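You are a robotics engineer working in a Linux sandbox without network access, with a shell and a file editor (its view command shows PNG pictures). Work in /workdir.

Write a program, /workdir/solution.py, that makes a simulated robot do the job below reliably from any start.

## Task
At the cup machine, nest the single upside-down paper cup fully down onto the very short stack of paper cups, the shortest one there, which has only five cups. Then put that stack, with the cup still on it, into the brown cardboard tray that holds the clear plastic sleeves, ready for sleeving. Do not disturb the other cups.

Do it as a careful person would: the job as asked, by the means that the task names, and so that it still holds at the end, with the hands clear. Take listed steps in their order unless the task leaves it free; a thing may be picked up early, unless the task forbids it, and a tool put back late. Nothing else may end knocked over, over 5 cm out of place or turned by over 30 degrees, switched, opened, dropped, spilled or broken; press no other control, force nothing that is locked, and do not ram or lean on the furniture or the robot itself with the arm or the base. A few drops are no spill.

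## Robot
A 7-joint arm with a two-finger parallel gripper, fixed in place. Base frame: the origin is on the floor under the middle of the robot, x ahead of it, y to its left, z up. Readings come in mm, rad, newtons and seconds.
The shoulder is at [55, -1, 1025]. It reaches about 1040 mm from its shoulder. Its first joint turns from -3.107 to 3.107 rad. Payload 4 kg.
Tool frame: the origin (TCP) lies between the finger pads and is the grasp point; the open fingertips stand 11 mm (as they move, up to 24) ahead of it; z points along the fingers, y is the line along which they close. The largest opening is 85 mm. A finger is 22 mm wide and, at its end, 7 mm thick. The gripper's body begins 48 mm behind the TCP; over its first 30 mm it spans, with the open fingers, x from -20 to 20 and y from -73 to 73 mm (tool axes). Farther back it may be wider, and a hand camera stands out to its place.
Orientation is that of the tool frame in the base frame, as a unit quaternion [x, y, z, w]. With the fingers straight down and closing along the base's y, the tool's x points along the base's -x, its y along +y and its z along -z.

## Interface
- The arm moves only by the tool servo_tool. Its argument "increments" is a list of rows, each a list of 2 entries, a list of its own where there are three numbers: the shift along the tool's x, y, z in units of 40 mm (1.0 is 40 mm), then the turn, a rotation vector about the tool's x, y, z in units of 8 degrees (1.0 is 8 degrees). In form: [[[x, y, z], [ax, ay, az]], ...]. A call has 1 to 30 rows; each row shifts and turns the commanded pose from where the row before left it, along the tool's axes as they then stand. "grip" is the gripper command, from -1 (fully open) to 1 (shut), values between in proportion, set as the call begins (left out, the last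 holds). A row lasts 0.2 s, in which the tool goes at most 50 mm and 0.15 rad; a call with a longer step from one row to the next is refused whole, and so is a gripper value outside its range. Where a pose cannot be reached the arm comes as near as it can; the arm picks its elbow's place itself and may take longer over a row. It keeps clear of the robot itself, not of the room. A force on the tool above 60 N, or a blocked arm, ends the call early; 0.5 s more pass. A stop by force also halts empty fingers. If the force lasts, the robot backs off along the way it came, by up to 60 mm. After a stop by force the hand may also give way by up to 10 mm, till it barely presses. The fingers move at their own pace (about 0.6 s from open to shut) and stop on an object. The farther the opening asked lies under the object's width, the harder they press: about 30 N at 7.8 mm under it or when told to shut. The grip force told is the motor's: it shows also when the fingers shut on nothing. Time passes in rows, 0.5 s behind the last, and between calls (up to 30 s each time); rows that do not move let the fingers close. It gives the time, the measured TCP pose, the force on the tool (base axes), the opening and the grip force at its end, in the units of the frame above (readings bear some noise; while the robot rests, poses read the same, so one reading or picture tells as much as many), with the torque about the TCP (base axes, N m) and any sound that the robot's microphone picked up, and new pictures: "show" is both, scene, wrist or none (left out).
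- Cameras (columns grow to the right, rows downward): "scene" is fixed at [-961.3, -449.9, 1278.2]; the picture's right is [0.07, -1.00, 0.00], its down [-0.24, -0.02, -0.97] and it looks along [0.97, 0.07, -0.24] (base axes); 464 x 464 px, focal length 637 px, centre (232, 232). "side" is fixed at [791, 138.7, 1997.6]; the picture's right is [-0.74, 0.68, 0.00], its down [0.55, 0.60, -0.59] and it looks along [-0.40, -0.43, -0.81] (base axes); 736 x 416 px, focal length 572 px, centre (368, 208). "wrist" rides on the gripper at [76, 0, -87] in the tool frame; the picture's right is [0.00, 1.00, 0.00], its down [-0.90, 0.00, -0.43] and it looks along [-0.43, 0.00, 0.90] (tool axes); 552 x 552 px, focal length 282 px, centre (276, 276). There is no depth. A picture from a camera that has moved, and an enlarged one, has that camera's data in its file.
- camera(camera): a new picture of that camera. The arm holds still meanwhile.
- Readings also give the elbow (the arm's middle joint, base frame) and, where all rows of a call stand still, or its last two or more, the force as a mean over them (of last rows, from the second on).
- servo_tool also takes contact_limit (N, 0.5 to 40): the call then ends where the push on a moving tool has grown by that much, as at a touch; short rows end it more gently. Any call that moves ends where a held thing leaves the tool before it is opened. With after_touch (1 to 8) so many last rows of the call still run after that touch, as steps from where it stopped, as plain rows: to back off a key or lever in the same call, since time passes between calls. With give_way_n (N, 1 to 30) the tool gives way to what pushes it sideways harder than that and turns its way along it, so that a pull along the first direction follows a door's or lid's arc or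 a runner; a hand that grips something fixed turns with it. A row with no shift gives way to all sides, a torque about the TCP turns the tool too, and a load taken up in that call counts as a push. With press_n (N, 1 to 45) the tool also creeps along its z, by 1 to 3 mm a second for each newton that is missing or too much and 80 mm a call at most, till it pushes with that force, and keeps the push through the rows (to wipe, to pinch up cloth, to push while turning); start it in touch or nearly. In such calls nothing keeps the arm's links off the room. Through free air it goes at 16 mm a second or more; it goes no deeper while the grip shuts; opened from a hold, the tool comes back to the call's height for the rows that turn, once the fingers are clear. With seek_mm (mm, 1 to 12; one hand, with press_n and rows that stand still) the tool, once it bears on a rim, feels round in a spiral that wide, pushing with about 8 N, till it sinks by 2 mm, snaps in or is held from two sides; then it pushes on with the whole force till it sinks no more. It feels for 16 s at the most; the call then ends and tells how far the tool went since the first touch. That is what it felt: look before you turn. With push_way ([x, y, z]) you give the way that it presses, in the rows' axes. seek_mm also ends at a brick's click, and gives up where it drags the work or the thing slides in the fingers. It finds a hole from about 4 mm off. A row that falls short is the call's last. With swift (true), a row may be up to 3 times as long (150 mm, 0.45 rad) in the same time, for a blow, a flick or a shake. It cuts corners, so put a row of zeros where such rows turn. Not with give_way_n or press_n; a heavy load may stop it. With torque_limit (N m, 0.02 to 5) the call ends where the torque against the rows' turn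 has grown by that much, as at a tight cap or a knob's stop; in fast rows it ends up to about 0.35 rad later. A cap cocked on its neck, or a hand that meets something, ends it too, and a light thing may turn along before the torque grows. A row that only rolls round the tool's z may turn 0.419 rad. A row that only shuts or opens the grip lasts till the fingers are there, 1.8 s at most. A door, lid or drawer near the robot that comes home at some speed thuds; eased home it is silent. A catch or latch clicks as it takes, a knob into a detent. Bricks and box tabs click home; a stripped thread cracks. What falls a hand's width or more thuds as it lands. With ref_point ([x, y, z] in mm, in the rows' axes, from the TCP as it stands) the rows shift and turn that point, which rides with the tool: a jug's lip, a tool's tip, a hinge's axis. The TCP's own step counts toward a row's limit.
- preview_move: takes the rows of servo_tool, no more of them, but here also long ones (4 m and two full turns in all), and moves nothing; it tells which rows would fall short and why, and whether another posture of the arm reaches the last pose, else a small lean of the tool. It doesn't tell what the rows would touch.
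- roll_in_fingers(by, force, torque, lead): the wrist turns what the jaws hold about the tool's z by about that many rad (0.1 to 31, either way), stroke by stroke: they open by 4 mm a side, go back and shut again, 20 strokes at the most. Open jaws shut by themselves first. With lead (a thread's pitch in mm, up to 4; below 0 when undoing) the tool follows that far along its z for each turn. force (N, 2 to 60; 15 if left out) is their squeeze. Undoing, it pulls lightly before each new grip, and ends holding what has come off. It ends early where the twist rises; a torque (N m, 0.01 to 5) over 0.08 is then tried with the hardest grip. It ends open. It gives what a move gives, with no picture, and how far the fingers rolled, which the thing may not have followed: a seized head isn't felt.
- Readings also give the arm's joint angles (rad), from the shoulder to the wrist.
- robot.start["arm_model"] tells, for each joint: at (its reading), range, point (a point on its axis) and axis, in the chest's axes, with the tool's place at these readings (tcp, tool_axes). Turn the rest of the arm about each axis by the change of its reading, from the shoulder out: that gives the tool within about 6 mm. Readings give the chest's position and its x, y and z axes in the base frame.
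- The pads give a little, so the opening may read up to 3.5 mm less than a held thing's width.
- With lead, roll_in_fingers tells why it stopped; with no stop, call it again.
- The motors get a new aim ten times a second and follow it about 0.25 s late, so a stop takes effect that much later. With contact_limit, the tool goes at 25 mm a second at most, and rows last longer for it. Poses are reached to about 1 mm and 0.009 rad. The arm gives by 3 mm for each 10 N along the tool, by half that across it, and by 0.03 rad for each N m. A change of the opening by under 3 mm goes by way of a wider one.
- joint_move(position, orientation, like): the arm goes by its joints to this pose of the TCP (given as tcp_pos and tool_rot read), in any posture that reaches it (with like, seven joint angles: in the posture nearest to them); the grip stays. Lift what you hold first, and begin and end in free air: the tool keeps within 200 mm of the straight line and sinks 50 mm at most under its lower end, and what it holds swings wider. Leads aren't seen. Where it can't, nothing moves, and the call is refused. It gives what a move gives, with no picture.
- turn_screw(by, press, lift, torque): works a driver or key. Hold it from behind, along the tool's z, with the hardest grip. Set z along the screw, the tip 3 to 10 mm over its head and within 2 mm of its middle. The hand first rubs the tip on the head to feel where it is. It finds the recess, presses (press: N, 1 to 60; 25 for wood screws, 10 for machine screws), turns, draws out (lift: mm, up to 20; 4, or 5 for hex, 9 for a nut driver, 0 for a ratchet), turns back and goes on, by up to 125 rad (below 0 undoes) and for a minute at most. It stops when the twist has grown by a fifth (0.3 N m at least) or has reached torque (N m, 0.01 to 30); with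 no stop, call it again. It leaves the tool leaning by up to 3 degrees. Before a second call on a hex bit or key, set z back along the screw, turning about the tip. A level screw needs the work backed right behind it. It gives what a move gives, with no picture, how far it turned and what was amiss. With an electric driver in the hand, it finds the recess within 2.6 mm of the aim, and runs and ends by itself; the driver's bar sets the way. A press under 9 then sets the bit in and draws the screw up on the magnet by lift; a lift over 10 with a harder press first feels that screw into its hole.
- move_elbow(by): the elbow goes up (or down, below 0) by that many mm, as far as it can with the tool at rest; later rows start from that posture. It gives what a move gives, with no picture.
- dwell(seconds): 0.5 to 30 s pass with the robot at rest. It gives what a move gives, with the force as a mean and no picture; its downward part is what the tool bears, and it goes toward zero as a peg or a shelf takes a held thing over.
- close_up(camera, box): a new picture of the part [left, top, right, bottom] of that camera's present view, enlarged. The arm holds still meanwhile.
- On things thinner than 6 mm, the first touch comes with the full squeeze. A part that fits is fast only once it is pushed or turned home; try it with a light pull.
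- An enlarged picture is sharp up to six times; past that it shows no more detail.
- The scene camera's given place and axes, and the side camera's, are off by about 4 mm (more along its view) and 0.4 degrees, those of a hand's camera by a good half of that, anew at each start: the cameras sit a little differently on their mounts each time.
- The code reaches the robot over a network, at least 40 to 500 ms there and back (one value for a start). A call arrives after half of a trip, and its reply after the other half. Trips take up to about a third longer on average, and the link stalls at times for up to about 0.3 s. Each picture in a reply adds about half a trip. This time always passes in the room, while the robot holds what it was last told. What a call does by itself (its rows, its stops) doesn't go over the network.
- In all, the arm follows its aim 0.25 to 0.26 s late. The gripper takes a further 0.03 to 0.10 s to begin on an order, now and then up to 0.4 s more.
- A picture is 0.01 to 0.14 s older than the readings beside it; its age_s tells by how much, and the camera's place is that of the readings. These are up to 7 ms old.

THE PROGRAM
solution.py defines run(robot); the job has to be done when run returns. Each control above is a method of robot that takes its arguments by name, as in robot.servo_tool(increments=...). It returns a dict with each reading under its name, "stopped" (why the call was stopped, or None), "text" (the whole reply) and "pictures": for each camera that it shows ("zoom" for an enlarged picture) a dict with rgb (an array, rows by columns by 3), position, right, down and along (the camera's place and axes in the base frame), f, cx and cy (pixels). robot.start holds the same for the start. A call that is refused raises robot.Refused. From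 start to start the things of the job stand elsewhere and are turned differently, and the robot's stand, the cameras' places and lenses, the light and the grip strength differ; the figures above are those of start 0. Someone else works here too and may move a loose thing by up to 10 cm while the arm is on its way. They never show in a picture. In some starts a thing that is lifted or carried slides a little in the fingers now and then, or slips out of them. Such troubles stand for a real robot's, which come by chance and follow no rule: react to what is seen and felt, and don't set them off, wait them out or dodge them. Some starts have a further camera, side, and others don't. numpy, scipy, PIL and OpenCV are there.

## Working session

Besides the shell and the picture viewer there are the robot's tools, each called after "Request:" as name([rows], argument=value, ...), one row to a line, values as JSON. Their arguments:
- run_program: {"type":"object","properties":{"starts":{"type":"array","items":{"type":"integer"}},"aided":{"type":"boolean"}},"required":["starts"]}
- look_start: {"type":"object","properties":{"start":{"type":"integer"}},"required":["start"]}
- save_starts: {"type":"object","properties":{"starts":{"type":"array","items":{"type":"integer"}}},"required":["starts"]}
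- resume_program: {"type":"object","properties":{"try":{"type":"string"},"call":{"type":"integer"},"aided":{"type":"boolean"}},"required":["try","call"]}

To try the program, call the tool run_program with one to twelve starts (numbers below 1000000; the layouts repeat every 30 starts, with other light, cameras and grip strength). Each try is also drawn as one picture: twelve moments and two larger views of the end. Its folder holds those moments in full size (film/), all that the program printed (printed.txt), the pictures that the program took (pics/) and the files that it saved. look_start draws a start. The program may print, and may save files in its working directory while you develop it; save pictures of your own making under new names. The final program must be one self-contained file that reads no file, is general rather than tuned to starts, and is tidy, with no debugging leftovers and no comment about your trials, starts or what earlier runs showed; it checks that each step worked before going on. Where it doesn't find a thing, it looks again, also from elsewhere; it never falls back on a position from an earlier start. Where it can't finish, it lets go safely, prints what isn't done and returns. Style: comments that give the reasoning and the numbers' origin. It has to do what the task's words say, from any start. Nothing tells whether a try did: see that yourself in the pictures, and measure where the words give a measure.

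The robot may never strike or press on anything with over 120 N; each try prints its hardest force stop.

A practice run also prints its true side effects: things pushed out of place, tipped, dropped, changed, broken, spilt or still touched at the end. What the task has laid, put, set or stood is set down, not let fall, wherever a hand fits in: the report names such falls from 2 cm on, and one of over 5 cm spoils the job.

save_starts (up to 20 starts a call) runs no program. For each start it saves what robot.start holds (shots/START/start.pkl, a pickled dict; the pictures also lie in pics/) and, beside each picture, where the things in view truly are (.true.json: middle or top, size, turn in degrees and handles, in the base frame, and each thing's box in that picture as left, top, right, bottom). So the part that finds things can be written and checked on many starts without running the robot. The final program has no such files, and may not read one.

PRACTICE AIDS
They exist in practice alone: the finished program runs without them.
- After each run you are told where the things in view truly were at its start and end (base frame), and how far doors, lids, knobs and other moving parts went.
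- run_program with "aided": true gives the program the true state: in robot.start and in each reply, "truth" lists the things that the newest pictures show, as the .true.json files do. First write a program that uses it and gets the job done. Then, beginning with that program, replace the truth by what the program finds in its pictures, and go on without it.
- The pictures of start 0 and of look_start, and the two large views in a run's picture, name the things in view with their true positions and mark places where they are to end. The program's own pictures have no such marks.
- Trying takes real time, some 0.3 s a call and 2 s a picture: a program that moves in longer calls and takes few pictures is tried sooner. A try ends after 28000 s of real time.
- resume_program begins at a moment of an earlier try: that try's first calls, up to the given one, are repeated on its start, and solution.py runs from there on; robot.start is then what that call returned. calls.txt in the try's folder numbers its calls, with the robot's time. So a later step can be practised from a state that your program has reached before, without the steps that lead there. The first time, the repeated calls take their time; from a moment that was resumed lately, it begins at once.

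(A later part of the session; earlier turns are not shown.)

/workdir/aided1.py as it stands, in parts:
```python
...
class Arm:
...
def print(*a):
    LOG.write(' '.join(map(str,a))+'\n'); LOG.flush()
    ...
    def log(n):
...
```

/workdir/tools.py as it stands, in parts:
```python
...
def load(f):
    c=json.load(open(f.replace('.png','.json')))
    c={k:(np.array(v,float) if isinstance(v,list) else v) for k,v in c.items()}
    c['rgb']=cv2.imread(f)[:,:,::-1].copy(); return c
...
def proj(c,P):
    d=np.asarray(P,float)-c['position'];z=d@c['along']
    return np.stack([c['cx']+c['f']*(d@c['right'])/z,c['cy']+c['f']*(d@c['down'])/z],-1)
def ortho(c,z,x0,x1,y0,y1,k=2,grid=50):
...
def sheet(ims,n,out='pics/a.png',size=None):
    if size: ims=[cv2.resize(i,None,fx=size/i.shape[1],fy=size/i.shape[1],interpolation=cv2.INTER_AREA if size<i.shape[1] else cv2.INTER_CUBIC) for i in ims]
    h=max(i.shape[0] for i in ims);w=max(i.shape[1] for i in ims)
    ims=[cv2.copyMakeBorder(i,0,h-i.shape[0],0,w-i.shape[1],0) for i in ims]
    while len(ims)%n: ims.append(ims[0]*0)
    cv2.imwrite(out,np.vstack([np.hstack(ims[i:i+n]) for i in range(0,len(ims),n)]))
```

```bash
cd /workdir && cat tools.py dump2.py clear.py; ls runs
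```

```text
import json,glob,cv2,numpy as np
from dump2 import frame
def load(f):
    c=json.load(open(f.replace('.png','.json')))
    c={k:(np.array(v,float) if isinstance(v,list) else v) for k,v in c.items()}
    c['rgb']=cv2.imread(f)[:,:,::-1].copy(); return c
def toM(c,s):
    R,o,_=frame(s%30); c=dict(c)
    c['position']=R.T@(c['position']-o)
    for k in('right','down','along'): c[k]=R.T@c[k]
    return c
def ray(c,u,v):
    d=c['along']+c['right']*(u-c['cx'])/c['f']+c['down']*(v-c['cy'])/c['f']; return d/np.linalg.norm(d)
def tri(obs):
    A=np.zeros((3,3));b=np.zeros(3)
    for c,u,v in obs:
        d=ray(c,u,v);P=np.eye(3)-np.outer(d,d);A+=P;b+=P@c['position']
    p=np.linalg.solve(A,b)
    return np.round(p,1),[round(float(np.linalg.norm(np.cross(p-c['position'],ray(c,u,v)))),1) for c,u,v in obs]
def proj(c,P):
    d=np.asarray(P,float)-c['position'];z=d@c['along']
    return np.stack([c['cx']+c['f']*(d@c['right'])/z,c['cy']+c['f']*(d@c['down'])/z],-1)
def ortho(c,z,x0,x1,y0,y1,k=2,grid=50):
    xs=np.arange(x1,x0,-1/k);ys=np.arange(y1,y0,-1/k)
    X,Y=np.meshgrid(xs,ys,indexing='ij');uv=(proj(c,np.stack([X,Y,X*0+z],-1))-0.5).astype(np.float32)
    im=cv2.remap(c['rgb'][:,:,::-1].copy(),uv[...,0],uv[...,1],cv2.INTER_CUBIC)
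    for x in range(int(np.ceil(x0/grid))*grid,x1,grid):
        r=min(im.shape[0]-1,int((x1-x)*k));im[r,::4]=(0,255,255);cv2.putText(im,str(x),(2,r-2),0,0.4,(0,255,255))
    for y in range(int(np.ceil(y0/grid))*grid,y1,grid):
        r=int((y1-y)*k)
        if r<im.shape[1]: im[::4,r]=(0,255,255);cv2.putText(im,str(y),(r+2,12),0,0.4,(0,255,255))
    return im
def sheet(ims,n,out='pics/a.png',size=None):
    if size: ims=[cv2.resize(i,None,fx=size/i.shape[1],fy=size/i.shape[1],interpolation=cv2.INTER_AREA if size<i.shape[1] else cv2.INTER_CUBIC) for i in ims]
    h=max(i.shape[0] for i in ims);w=max(i.shape[1] for i in ims)
    ims=[cv2.copyMakeBorder(i,0,h-i.shape[0],0,w-i.shape[1],0) for i in ims]
    while len(ims)%n: ims.append(ims[0]*0)
    cv2.imwrite(out,np.vstack([np.hstack(ims[i:i+n]) for i in range(0,len(ims),n)]))
import json,pickle,glob,numpy as np
def things(s):
    seen={}
    for f in glob.glob(f'shots/{s}/pics/*.true.json'):
        for t in json.load(open(f))['things']:
            seen[(t['name'],tuple(t['centre']))]=t
    return list(seen.values())
def frame(s):
    T=things(s)
    tr=[t for t in T if t['name']=='cardboard tray'][0]
    a=np.radians(tr['yaw']+90)
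    R=np.array([[np.cos(a),-np.sin(a),0],[np.sin(a),np.cos(a),0],[0,0,1]])
    o=np.array(tr['centre'])*[1,1,0]
    return R,o,tr['yaw']+90
if __name__=='__main__':
  allt={}
  for s in range(30):
    d=pickle.load(open(f'shots/{s}/start.pkl','rb'))
    T=things(s)
    R,o,yaw=frame(s)
    M=lambda p:np.round(R.T@(np.array(p)-o))
    st=[t for t in T if t['name']=='paper cup stack' and t['size'][2]<90]
    cu=[t for t in T if t['name']=='top cup' and t['centre'][2]<800]
    print(s,'yaw',yaw,'base',M([0,0,0])[:2],'tcp',M(d['tcp_pos']),'stack',[(M(t['centre']),t['yaw']-yaw) for t in st],'cup',[(M(t['centre']),t['yaw']-yaw) for t in cu],'scene',M(d['pictures']['scene']['position']),'side',M(d['pictures']['side']['position']) if 'side' in d['pictures'] else None, d['pictures']['wrist']['f'],d['pictures']['wrist']['rgb'].shape)
    for t in T:
        if t in st: continue
        p=M(t['centre'])
        for k in allt:
            if k[0]==t['name'] and np.linalg.norm(np.array(k[1])-p)<4: allt[k].append(s);break
        else: allt[(t['name'],tuple(map(float,p)),tuple(t.get('size',[])))]=[s]
  for k in sorted(allt): print(k,len(allt[k]))
import numpy as np
from lib0 import down
from dump2 import *
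def boxpts(x,y,z,step=4):
    g=[np.linspace(a,b,max(2,int((b-a)/step)+1)) for a,b in (x,y,z)]
    return np.stack(np.meshgrid(*g),-1).reshape(-1,3)
def hand(op):
    h=op/2; tip=21 if op<70 else 14
    P=[]
    for s in(1,-1):
        P+=[boxpts((-11,11),(h,h+7),(tip-38,tip))*[1,s,1],boxpts((-13.5,13.5),(h,h+14),(tip-48,tip-25))*[1,s,1],boxpts((-19,19),(h-5,h+32),(tip-65,tip-45))*[1,s,1]]
    P+=[boxpts((-20,20),(-70,70),(-100,-48),8),boxpts((-55,40),(-20,20),(-125,-85),6),boxpts((-38,38),(-38,38),(-300,-100),12),boxpts((65,100),(-14,14),(-122,-87),6)]
    return np.vstack(P)
def dbox(P,lo,hi): return np.linalg.norm(np.maximum(np.maximum(np.array(lo)-P,P-hi),0),axis=1).min()
def eye(P):
    d=P-[137,421,967];u=np.array([0.9,0.44,0]);n=np.array([-.44,.9,0])
    return (np.hypot(np.hypot(d@u,d[:,2])-18,d@n)-6.5).min()
def clear(p,R,op):
    P=hand(op)@R.T+p
    return dict(guard=dbox(P,(117,523,935),(202,665,1038)),block=dbox(P,(150,560,1040),(600,645,1200)),btn=dbox(P,(180,423,935),(202,481,959)),eye=eye(P),deck=dbox(P,(97,387,700),(600,900,935)),
      cups=min(dbox(P,(x-25,y-25,700),(x+25,y+25,z)) for x,y,z in[(152,296,1002),(235,352,989),(103,277,964),(180,350,1000),(67,350,890),(192,263,1018)]))
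def reach(sh,p,R): return np.linalg.norm(p-309.5*R[:,2]-sh)
if __name__=='__main__':
  S=[]
  for s in range(30):
    R,o,yaw=frame(s); st=[t for t in things(s) if t['name']=='paper cup stack' and t['size'][2]<90][0]
    S.append((R.T@(np.array([60,0,1025])-o),R.T@(np.array(st['centre'])-o)))
  for az,t in [(90,0),(90,15),(80,15),(75,20),(70,20),(70,25),(65,25),(60,20),(60,25),(65,30)]:
    R=down(az,t)
    r=[reach(sh,np.array([*st[:2],1048]),R) for sh,st in S]
    c=[clear(np.array([*st[:2],997]),R,56) for sh,st in S]
    c2=clear(np.array([124,474,968]),R,60)
    print(az,t,'reach',np.sort(r)[-5:].round(),{k:round(min(x[k] for x in c)) for k in c[0]},{k:round(v) for k,v in c2.items()})
003_start0
004_start1
005_start1
006_start0
006_start19
007_start10
007_start11
007_start12
007_start14
007_start2
007_start3
007_start4
007_start5
007_start6
007_start7
007_start8
007_start9
008_start12
008_start13
008_start15
008_start16
008_start17
008_start18
008_start2
008_start20
008_start4
008_start5
008_start6
008_start8
```

```bash
cd /workdir && cat > logs.py <<'E'
import pickle,glob,numpy as np,cv2
from tools import *
def L(run):
    return pickle.load(open(f'runs/{run}/log.pkl','rb'))
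def camM(e):
    c={k:(np.array(v,float) if k in('position','right','down','along') else v) for k,v in e['pic'].items()}
    R,o=e['Rm'],e['o']
    c['position']=R.T@(c['position']-o)
    for k in('right','down','along'): c[k]=R.T@c[k]
    return c
def get(run,tag): return [e for e in L(run) if e['tag']==tag][0]
E
python -c "
from logs import *
ims=[]
for r in ['008_start2','008_start13']:
    for t in ['v1','v2','v3','v4']:
        ims.append(get(r,t)['pic']['rgb'][:,:,::-1].copy())
sheet(ims,4)
print(get(r,t)['pic'].keys())
"; cat runs/008_start2/log.txt
```

```text
dict_keys(['position', 'right', 'down', 'along', 'f', 'cx', 'cy', 'age_s', 'rgb'])
v1 [ -84.  392. 1200.] Fz 0.1 op 85.1 0.0 8.4   | st [151. 463. 970.] t0
   short by [-1.2 -2.4  3.3]
v2 [ -54.  598. 1178.] Fz 0.2 op 85.1 0.1 11.0   | st [151. 463. 970.] t0 | cup [-14. 542. 775.] t0
   short by [ 1.5  3.  -3.6]
v3 [ -51.  233. 1172.] Fz -0.5 op 85.1 0.0 14.5   | st [151. 463. 970.] t0
   short by [-0.1 -5.4  2.2]
v4 [  38.  425. 1177.] Fz 0.7 op 85.1 0.1 17.1   | st [151. 463. 970.] t0
   short by [ 1.1  3.6 -1.8]
overcup [-15. 563. 900.] Fz -0.9 op 85.1 0.1 23.3   | st [151. 463. 970.] t0 | cup [-14. 542. 775.] t0
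overcup2 [-14. 545. 830.] Fz 0.6 op 65.9 0.0 24.6   | st [151. 463. 970.] t0 | cup [-14. 542. 775.] t0
atcup [-16. 542. 787.] Fz -0.2 op 65.9 0.2 25.9   | st [151. 463. 970.] t0 | cup [-14. 542. 775.] t0
grip [-16. 542. 788.] Fz -0.3 op 45.8 15.8 27.1   | st [151. 463. 970.] t0 | cup [-16. 542. 776.] t1
lift [-15. 542. 852.] Fz 0.5 op 45.8 15.9 28.4   | st [151. 463. 970.] t0 | cup [-15. 541. 840.] t1
az 90
high [ -16.  544. 1061.] Fz -0.2 op 44.9 13.3 31.3   | st [151. 463. 970.] t0 | cup [ -16.  545. 1046.] t1
near [  95.  464. 1055.] Fz -0.5 op 44.9 13.0 33.7   | st [151. 463. 970.] t0 | cup [  95.  466. 1040.] t1
off [ 0.2 -1.5 15.4]
above [ 150.  464. 1053.] Fz 0.4 op 44.9 13.1 34.8   | st [151. 463. 970.] t0 | cup [ 151.  465. 1037.] t1
down [ 151.  463. 1001.] Fz 0.7 op 44.9 13.6 38.4 stopped in row 12: the force on the tool changed by as much   | st [151. 464. 971.] t0 | cup [151. 464. 985.] t1
ease [ 151.  463. 1001.] Fz 0.7 op 44.9 13.0 39.4   | st [151. 464. 971.] t0 | cup [151. 464. 985.] t1
slide [ 124.  476. 1001.] Fz 2.3 op 44.9 13.1 41.1   | st [124. 476. 971.] t0 | cup [125. 476. 985.] t1
open [ 125.  475. 1000.] Fz -0.6 op 59.9 0.1 42.5   | st [124. 476. 970.] t0 | cup [124. 476. 985.] t0
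up [ 123.  476. 1042.] Fz 0.7 op 59.9 0.1 43.6   | st [124. 476. 970.] t0 | cup [124. 476. 985.] t0
low [123. 476. 966.] Fz -0.1 op 59.9 0.0 47.9   | st [124. 477. 970.] t0 | cup [124. 477. 985.] t0
grip2 [124. 476. 966.] Fz 0.0 op 49.9 16.8 49.2   | st [123. 476. 971.] t0 | cup [123. 476. 985.] t0
lift2 [122. 475. 984.] Fz 0.0 op 49.9 17.6 50.3   | st [122. 476. 988.] t0 | cup [ 122.  476. 1003.] t0
out [-12. 475. 984.] Fz 0.8 op 49.9 16.8 52.0   | st [-12. 478. 989.] t4 | cup [ -12.  479. 1003.] t4
turn [-60. 380. 972.] Fz -0.2 op 49.9 17.3 54.3   | st [-59. 382. 976.] t4
carry [-50.  19. 973.] Fz 0.5 op 49.9 17.4 57.7   | st [-47.  19. 978.] t4 | cup [-46.  20. 992.] t4
overtray [  9. -13. 846.] Fz -0.4 op 49.9 17.0 59.6   | st [ 12. -12. 851.] t4 | cup [ 13. -12. 865.] t4
set [  9. -13. 792.] Fz 0.7 op 49.9 17.0 62.9 stopped in row 13: the force on the tool changed by as much   | st [ 11. -12. 797.] t1 | cup [ 11. -12. 811.] t1
open [ 10. -12. 792.] Fz 0.9 op 64.0 0.1 64.2   | st [ 10. -12. 797.] t1 | cup [ 10. -12. 811.] t1
up [  8. -14. 894.] Fz 0.8 op 64.0 0.1 65.6   | st [ 10. -12. 797.] t1 | cup [ 10. -12. 811.] t1
end [-100.   61.  999.] Fz -0.6 op 64.0 0.1 67.5   | st [ 10. -12. 797.] t1 | cup [ 10. -12. 811.] t1
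```

View /workdir/pics/a.png

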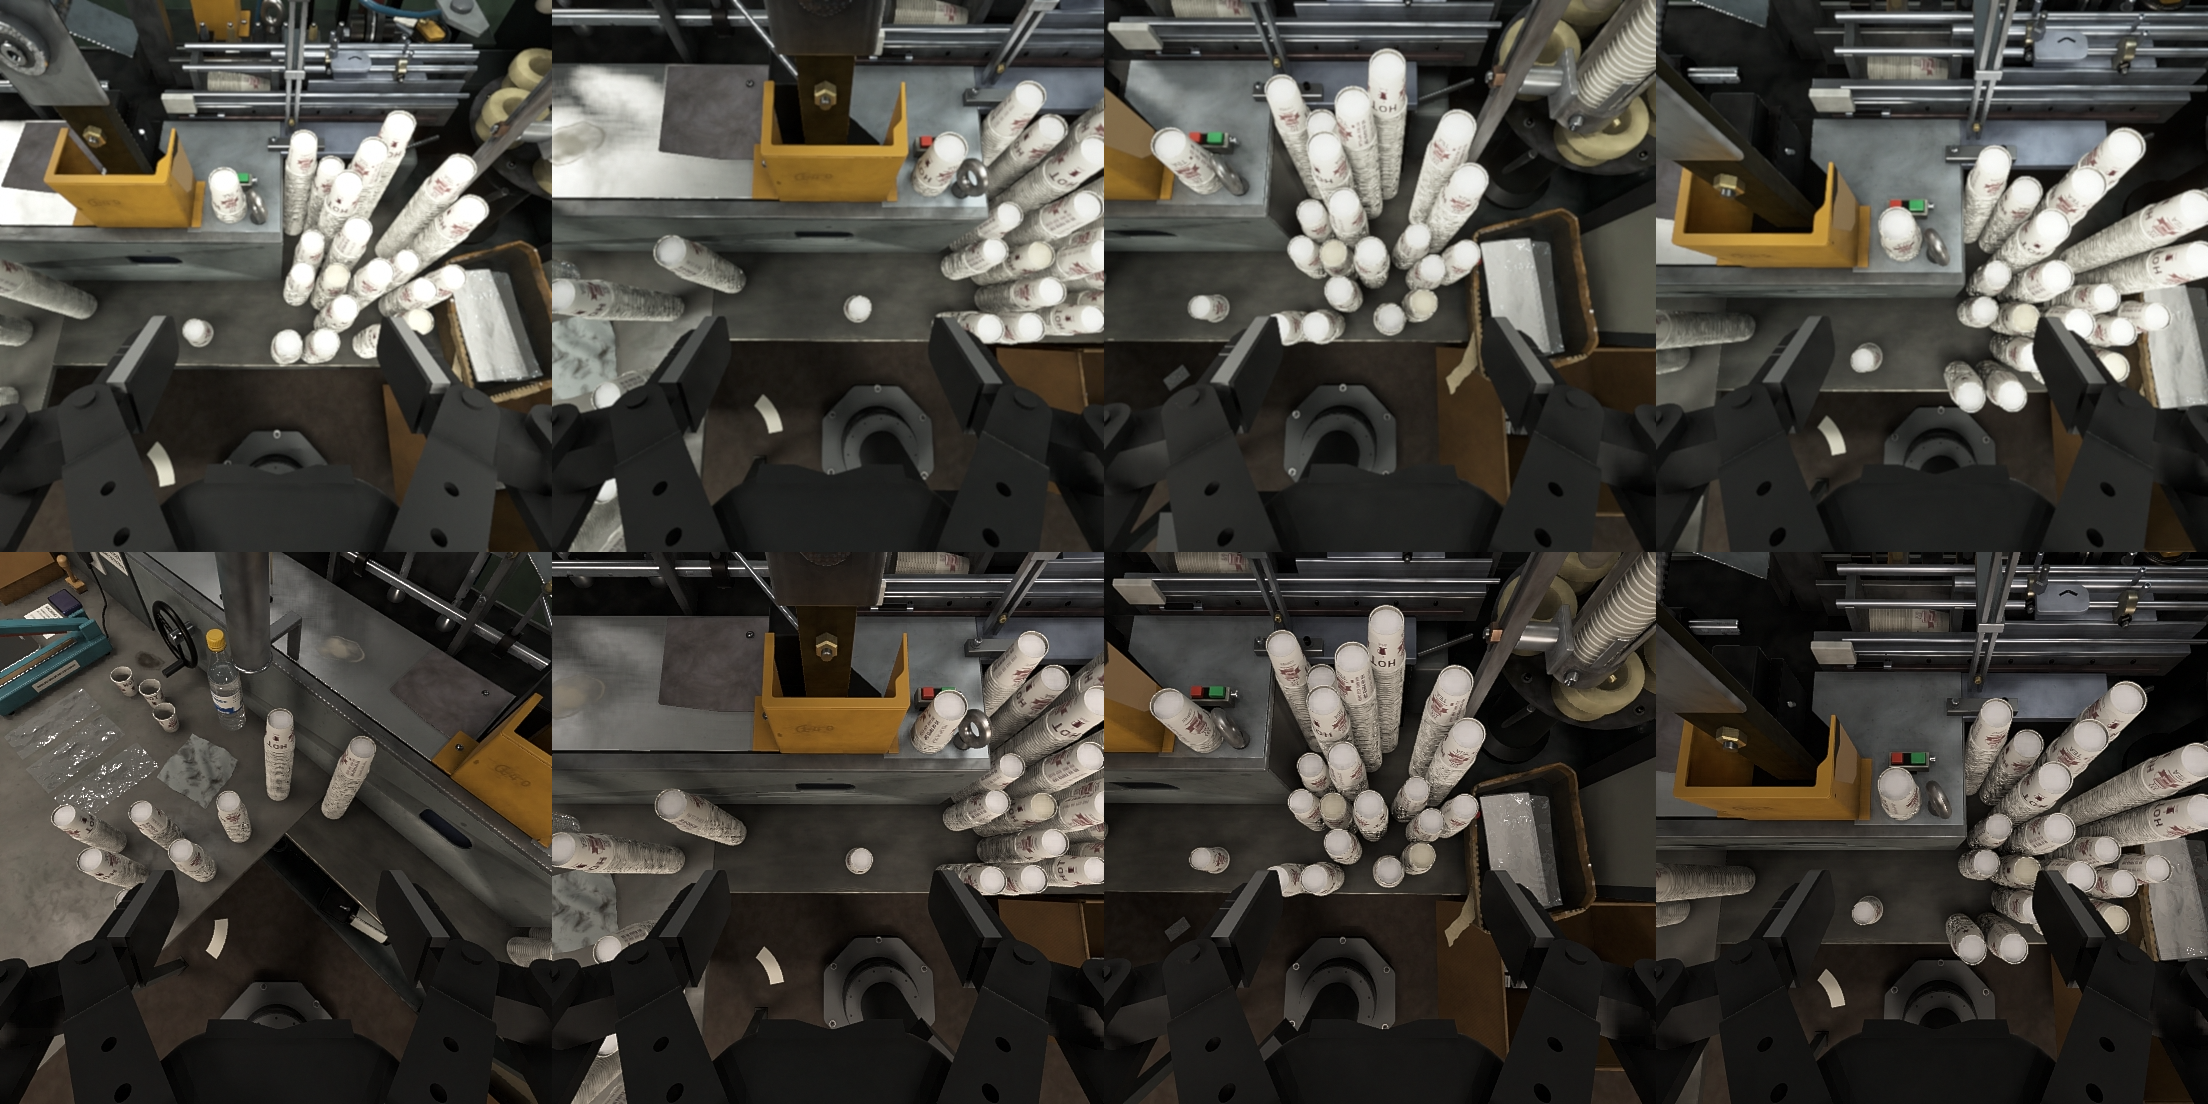

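```bash
cd /workdir && python -c "
from logs import *
ims=[]
for e in L('008_start2')[4:]:
    im=e['pic']['rgb'][:,:,::-1].copy(); cv2.putText(im,e['tag'],(5,540),0,0.8,(0,255,255),2); ims.append(im)
sheet(ims[:16],4,size=480)
print(len(ims))
"; for r in runs/008_*; do echo $r; grep -E "^(lift|high|near|out|turn|carry|overtray) " $r/log.txt | awk '{printf "%s ",$0; print ""}' | sed -e 's/Fz.*op/op/' | cut -c1-150 | grep -E "^(lift |near|overtray)"; done 2>/dev/null | head -60
```

```text
19
runs/008_start12
lift [-14. 542. 850.] op 45.9 24.1 26.8   | st [150. 467. 970.] t0 | cup [-13. 542. 838.] t1 
near [  95.  468. 1056.] op 45.9 24.0 30.6   | st [150. 467. 970.] t0 | cup [  95.  469. 1044.] t1 
overtray [  8. -11. 850.] op 50.0 24.0 56.0   | st [  7. -11. 853.] t0 | cup [  7. -11. 867.] t0 
runs/008_start13
lift [-14. 543. 850.] op 45.8 25.9 23.8   | st [143. 467. 970.] t0 | cup [-13. 542. 837.] t1 
near [  89.  467. 1057.] op 45.8 25.9 27.5   | st [143. 467. 970.] t0 | cup [  88.  467. 1044.] t1 
overtray [  7. -13. 850.] op 50.4 26.2 52.2   | st [  6. -13. 851.] t1 | cup [  6. -13. 866.] t1 
runs/008_start15
lift [-14. 541. 850.] op 45.4 22.5 25.2   | st [122. 479. 970.] t0 | cup [-13. 542. 838.] t1 
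near [  67.  480. 1056.] op 45.4 22.5 29.1   | st [122. 479. 970.] t0 | cup [  67.  480. 1044.] t1 
overtray [  8. -12. 849.] op 49.9 23.1 54.1   | st [  8. -11. 852.] t2 | cup [  9. -12. 867.] t2 
runs/008_start16
lift [-14. 542. 850.] op 45.6 12.8 30.5   | st [145. 460. 970.] t0 | cup [-14. 542. 836.] t1 
near [  89.  460. 1056.] op 45.6 12.8 34.8   | st [145. 460. 970.] t0 | cup [  89.  460. 1042.] t1 
overtray [  8. -13. 848.] op 50.5 14.7 61.5   | st [  8. -13. 851.] t0 | cup [  8. -13. 865.] t0 
runs/008_start17
lift [-13. 542. 851.] op 45.6 25.9 31.4   | st [133. 459. 970.] t0 | cup [-13. 542. 838.] t1 
near [  78.  459. 1057.] op 45.6 25.7 37.3   | st [133. 459. 970.] t0 | cup [  78.  459. 1044.] t1 
overtray [  8. -12. 849.] op 50.3 33.8 66.6   | st [ 10. -11. 852.] t1 | cup [ 10. -11. 867.] t1 
runs/008_start18
lift [-14. 543. 852.] op 45.7 11.8 26.2   | st [145. 462. 970.] t0 | cup [-14. 544. 839.] t0 
near [  91.  461. 1056.] op 45.7 11.3 31.0   | st [145. 462. 970.] t0 | cup [  91.  462. 1043.] t0 
overtray [ 10. -14. 851.] op 50.1 11.5 57.4   | st [ 11. -14. 844.] t7 | cup [ 12. -14. 858.] t7 
runs/008_start2
lift [-15. 542. 852.] op 45.8 15.9 28.4   | st [151. 463. 970.] t0 | cup [-15. 541. 840.] t1 
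near [  95.  464. 1055.] op 44.9 13.0 33.7   | st [151. 463. 970.] t0 | cup [  95.  466. 1040.] t1 
overtray [  9. -13. 846.] op 49.9 17.0 59.6   | st [ 12. -12. 851.] t4 | cup [ 13. -12. 865.] t4 
runs/008_start20
lift [-14. 543. 849.] op 45.4 14.3 28.1   | st [154. 481. 970.] t0 | cup [-14. 543. 835.] t0 
near [  99.  480. 1058.] op 45.4 14.7 32.1   | st [154. 481. 970.] t0 | cup [  99.  481. 1044.] t0 
overtray [  9. -12. 848.] op 50.0 15.0 59.3   | st [  7. -13. 846.] t7 | cup [  5. -13. 861.] t7 
runs/008_start4
runs/008_start5
lift [-15. 543. 851.] op 45.4 31.1 31.2   | st [144. 462. 970.] t0 | cup [-15. 542. 838.] t1 
near [  89.  464. 1056.] op 45.4 30.9 36.1   | st [144. 462. 970.] t0 | cup [  89.  462. 1044.] t1 
overtray [  8. -13. 852.] op 50.2 34.6 69.4   | st [  7. -13. 855.] t0 | cup [  7. -13. 870.] t0 
runs/008_start6
lift [-14. 541. 850.] op 45.7 23.1 24.2   | st [122. 479. 970.] t0 | cup [-13. 541. 838.] t1 
near [  68.  481. 1056.] op 45.7 23.2 27.8   | st [122. 479. 970.] t0 | cup [  68.  481. 1044.] t1 
overtray [  9. -13. 850.] op 50.4 23.4 50.9   | st [ 11. -13. 854.] t1 | cup [ 11. -13. 869.] t1 
runs/008_start8
lift [-13. 543. 852.] op 45.5 19.1 26.8   | st [130. 479. 970.] t0 | cup [-13. 543. 839.] t2 
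near [  75.  480. 1057.] op 45.1 18.6 30.6   | st [130. 479. 970.] t0 | cup [  75.  481. 1043.] t0 
overtray [  8. -11. 849.] op 49.8 25.2 56.1   | st [  8. -11. 850.] t0 | cup [  8. -11. 865.] t0 
```

View /workdir/pics/a.png

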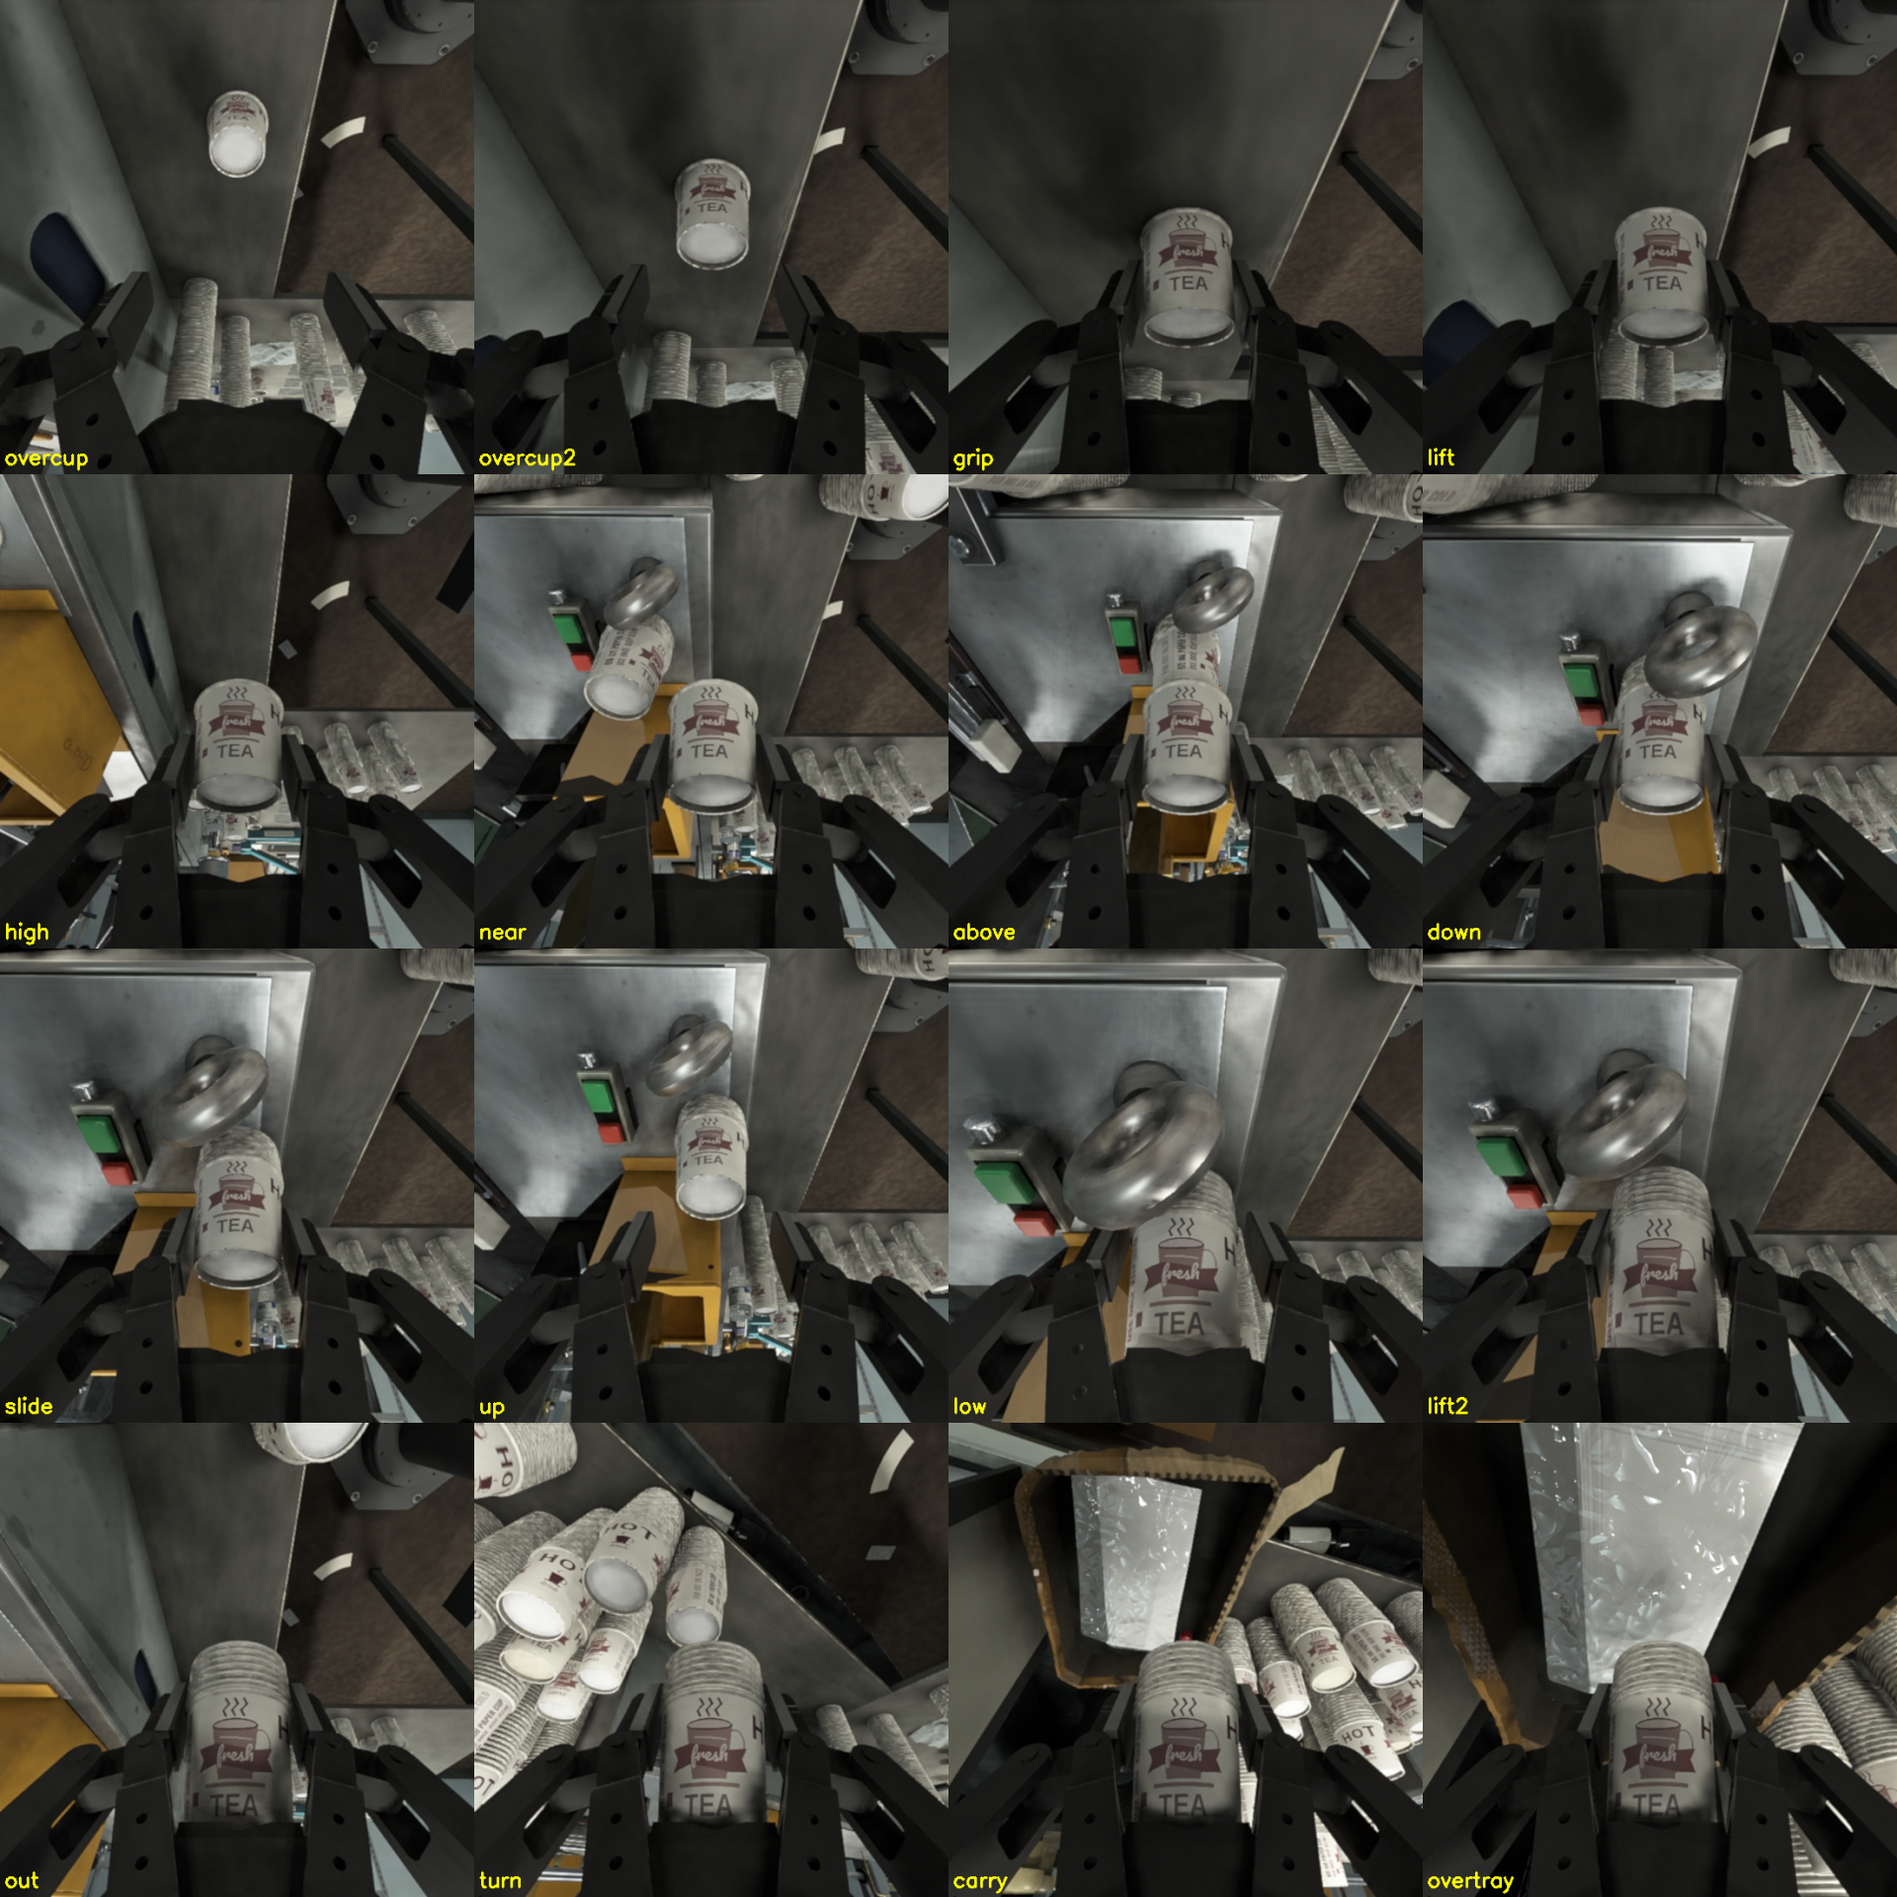

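```bash
cd /workdir
python -c "
from logs import *
ims=[]
for r in ['008_start2','008_start13','008_start18']:
    for t in ['v2','v4']:
        c=camM(get(r,t)); u,v=proj(c,[150,590,990]).astype(int)
        u=max(u,130)
        im=c['rgb'][max(0,v-100):v+100,u-130:u+130]
        hsv=cv2.cvtColor(cv2.GaussianBlur(im,(0,0),0.8),cv2.COLOR_RGB2HSV)
        m=((hsv[...,0]>=12)&(hsv[...,0]<=28)&(hsv[...,1]>150)&(hsv[...,2]>60)).astype(np.uint8)
        big=cv2.resize(im[:,:,::-1],None,fx=3,fy=3,interpolation=cv2.INTER_CUBIC)
        cs,_=cv2.findContours(cv2.resize(m,None,fx=3,fy=3,interpolation=0),cv2.RETR_LIST,cv2.CHAIN_APPROX_NONE)
        cv2.drawContours(big,cs,-1,(255,0,0),1)
        ims.append(big)
        print(r,t,np.percentile(hsv[m>0],[5,50,95],axis=0).tolist())
sheet(ims,2)
"
```

```text
008_start2 v2 [[18.0, 161.0, 106.0], [19.0, 182.0, 141.0], [20.0, 188.0, 197.0]]
008_start2 v4 [[17.0, 155.0, 65.0], [19.0, 171.0, 139.0], [20.0, 211.0, 199.0]]
008_start13 v2 [[16.0, 165.0, 78.0], [17.0, 191.0, 131.0], [18.0, 196.0, 163.0]]
008_start13 v4 [[16.0, 164.0, 64.0], [17.0, 183.0, 116.0], [18.0, 201.0, 138.0]]
008_start18 v2 [[17.0, 160.0, 115.0], [18.0, 180.0, 152.0], [19.0, 185.0, 202.0]]
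008_start18 v4 [[17.0, 153.0, 66.0], [18.0, 170.0, 135.0], [19.0, 204.0, 174.0]]
```

View /workdir/pics/a.png

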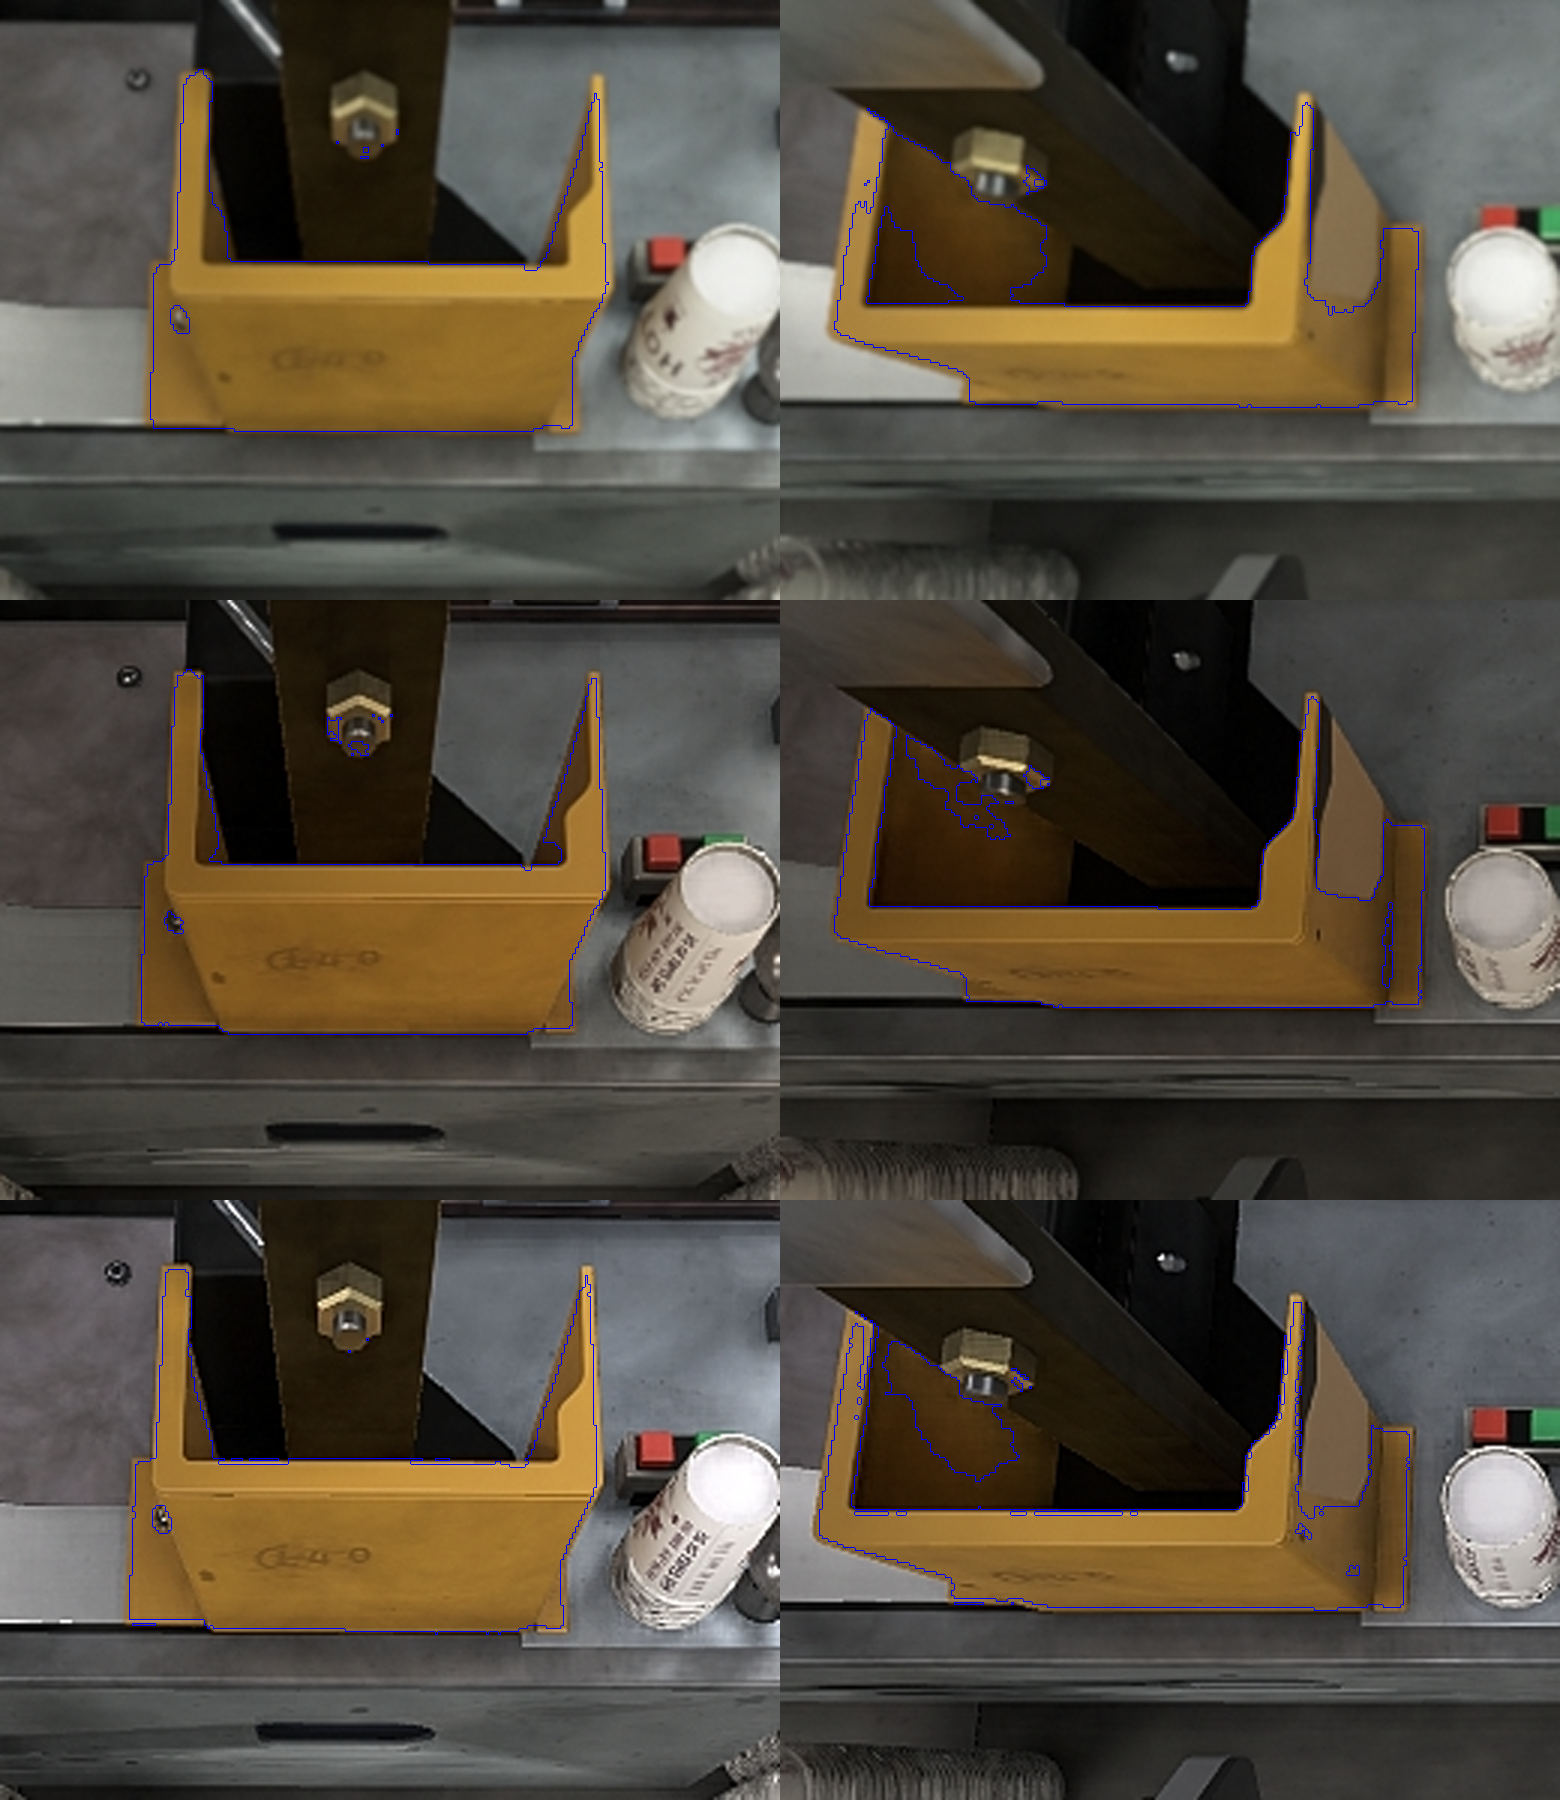

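```bash
cd /workdir && for r in 008_start18 008_start20 007_start11 008_start8; do echo $r; grep -E "^(grip|lift|high|low|grip2|lift2|out|turn|carry|overtray|set|end|LOST) " runs/$r/log.txt | sed -e 's/Fz [^ ]* //' | cut -c1-150; done
```

```text
008_start18
grip [-14. 541. 788.] op 45.7 11.6 24.7   | st [145. 462. 970.] t0 | cup [-14. 542. 775.] t0
lift [-14. 543. 852.] op 45.7 11.8 26.2   | st [145. 462. 970.] t0 | cup [-14. 544. 839.] t0
high [ -15.  541. 1059.] op 45.7 11.8 29.1   | st [145. 462. 970.] t0 | cup [ -15.  542. 1046.] t0
low [124. 477. 968.] op 60.2 0.0 45.2   | st [124. 477. 970.] t0 | cup [124. 477. 985.] t0
grip2 [124. 477. 968.] op 50.3 12.1 47.1   | st [124. 477. 971.] t0 | cup [124. 477. 985.] t0
lift2 [123. 478. 985.] op 50.3 12.1 48.1   | st [123. 479. 988.] t0 | cup [ 123.  479. 1002.] t0
out [-12. 480. 986.] op 50.3 12.5 49.9   | st [-12. 480. 988.] t0 | cup [ -12.  480. 1003.] t0
turn [-59. 377. 975.] op 50.3 11.4 52.3   | st [-59. 377. 977.] t0
carry [-49.  18. 972.] op 50.1 11.4 55.6   | st [-48.  18. 967.] t3 | cup [-47.  18. 982.] t3
overtray [ 10. -14. 851.] op 50.1 11.5 57.4   | st [ 11. -14. 844.] t7 | cup [ 12. -14. 858.] t7
set [  9. -14. 803.] op 50.1 11.2 60.5 stopped in row 12: the force on the tool changed by as much   | st [  8. -14. 797.] t1 | cup [  8. -14. 811.] t
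end [-102.   60. 1002.] op 64.5 0.1 66.0   | st [  8. -14. 797.] t1 | cup [  8. -14. 812.] t1
008_start20
grip [-14. 542. 788.] op 45.4 14.7 26.7   | st [154. 481. 970.] t0 | cup [-13. 542. 775.] t0
lift [-14. 543. 849.] op 45.4 14.3 28.1   | st [154. 481. 970.] t0 | cup [-14. 543. 835.] t0
high [ -14.  542. 1060.] op 45.4 14.6 30.3   | st [154. 481. 970.] t0 | cup [ -15.  542. 1047.] t0
low [125. 477. 966.] op 59.9 0.0 46.7   | st [125. 476. 970.] t0 | cup [125. 476. 985.] t0
grip2 [125. 477. 967.] op 50.4 14.5 48.8   | st [125. 476. 971.] t0 | cup [125. 476. 985.] t0
lift2 [125. 476. 984.] op 50.4 14.8 49.9   | st [125. 474. 988.] t0 | cup [ 125.  474. 1003.] t0
out [-10. 475. 986.] op 50.4 14.1 51.7   | st [-10. 474. 989.] t0 | cup [ -10.  474. 1004.] t0
turn [-60. 379. 974.] op 50.0 14.4 54.1   | st [-62. 377. 977.] t4
carry [-49.  22. 974.] op 50.0 14.5 57.5   | st [-52.  22. 973.] t7 | cup [-54.  21. 987.] t7
overtray [  9. -12. 848.] op 50.0 15.0 59.3   | st [  7. -13. 846.] t7 | cup [  5. -13. 861.] t7
set [  9. -11. 798.] op 50.0 14.7 62.6 stopped in row 12: the force on the tool changed by as much   | st [  9. -11. 798.] t0 | cup [  9. -11. 812.] t
end [-101.   60. 1002.] op 64.2 0.1 67.5   | st [  8. -11. 797.] t0 | cup [  8. -11. 811.] t0
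007_start11
grip [-15. 542. 787.] op 45.9 22.0 23.1   | st [149. 472. 970.] t0 | cup [-15. 542. 776.] t1
lift [-16. 542. 850.] op 45.9 21.7 24.5   | st [149. 472. 970.] t0 | cup [-16. 542. 838.] t1
high [ -14.  543. 1059.] op 45.9 21.8 26.6   | st [149. 472. 970.] t0 | cup [ -14.  543. 1047.] t1
low [124. 478. 967.] op 60.2 0.1 42.5   | st [125. 477. 970.] t0 | cup [125. 477. 985.] t0
grip2 [125. 478. 968.] op 49.9 25.2 43.8   | st [125. 477. 971.] t0 | cup [124. 477. 985.] t0
lift2 [124. 478. 985.] op 49.9 25.1 45.0   | st [124. 477. 988.] t0 | cup [ 124.  477. 1002.] t0
out [-10. 478. 985.] op 44.5 0.1 47.2   | st [-17. 437. 785.] t0 | cup [-17. 437. 800.] t0
LOST [ -9. 478. 985.] op 44.5 0.0 48.2 stopped in row 1: the held thing left the tool; the commande  | st [-17. 437. 785.] t0 | cup [-17. 437. 800.] t
008_start8
grip [-12. 542. 788.] op 45.5 19.6 25.4   | st [130. 479. 970.] t0 | cup [-12. 542. 776.] t2
lift [-13. 543. 852.] op 45.5 19.1 26.8   | st [130. 479. 970.] t0 | cup [-13. 543. 839.] t2
high [ -13.  541. 1062.] op 45.1 18.2 29.0   | st [130. 479. 970.] t0 | cup [ -13.  542. 1049.] t0
low [123. 480. 968.] op 59.6 0.0 43.8   | st [124. 479. 970.] t0 | cup [124. 479. 985.] t0
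grip2 [123. 479. 969.] op 49.8 25.5 45.2   | st [123. 478. 971.] t0 | cup [123. 478. 985.] t0
lift2 [123. 479. 986.] op 49.8 25.1 46.3   | st [123. 478. 988.] t0 | cup [ 123.  478. 1002.] t0
out [ -9. 476. 985.] op 49.8 25.7 48.3   | st [ -9. 474. 986.] t0 | cup [  -9.  474. 1001.] t0
turn [-60. 381. 975.] op 49.8 25.4 50.7   | st [-62. 380. 977.] t0
carry [-50.  22. 972.] op 49.8 25.5 54.3   | st [-51.  21. 973.] t0 | cup [-52.  22. 988.] t0
overtray [  8. -11. 849.] op 49.8 25.2 56.1   | st [  8. -11. 850.] t0 | cup [  8. -11. 865.] t0
set [  8. -11. 794.] op 49.8 24.9 59.5 stopped in row 13: the force on the tool changed by as much   | st [  8. -11. 796.] t0 | cup [  8. -11. 811.] t
end [-100.   60.  999.] op 63.9 0.1 64.6   | st [  7. -11. 797.] t1 | cup [  7. -11. 812.] t1
```

```bash
cd /workdir
cat >> logs.py <<'E'
RUNS=[r.split('/')[1] for r in sorted(glob.glob('runs/008_*')) if not r.endswith('start4')]
SH=np.array([97,387,0.])
def camN(e):
    c=camM(e); c['position']=c['position']-SH; return c
def truthN(e):
    out={}
    for t in e['truth'] or []:
        c=e['Rm'].T@(np.array(t['centre'])-e['o'])-SH
        k=t['name']
        if k=='paper cup stack' and max(t['size'])<100: out['st']=c
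        elif k=='top cup' and (43<c[1]<350 or c[1]<-300 or c[2]<820): out['cup']=c
        elif k=='cardboard tray': out['tray']=c
    return out
E
python -c "
from logs import *
ims=[]
for z,t in [(1037,'v2'),(1037,'v4'),(935,'v2'),(935,'v4')]:
    A=np.mean([ortho(camN(get(r,t)),z,-20,140,-20,340,k=3,grid=20).astype(float) for r in RUNS],0)
    ims.append(np.clip(A*1.3,0,255).astype(np.uint8))
sheet(ims,2)
"
```

```text
(no output)
```

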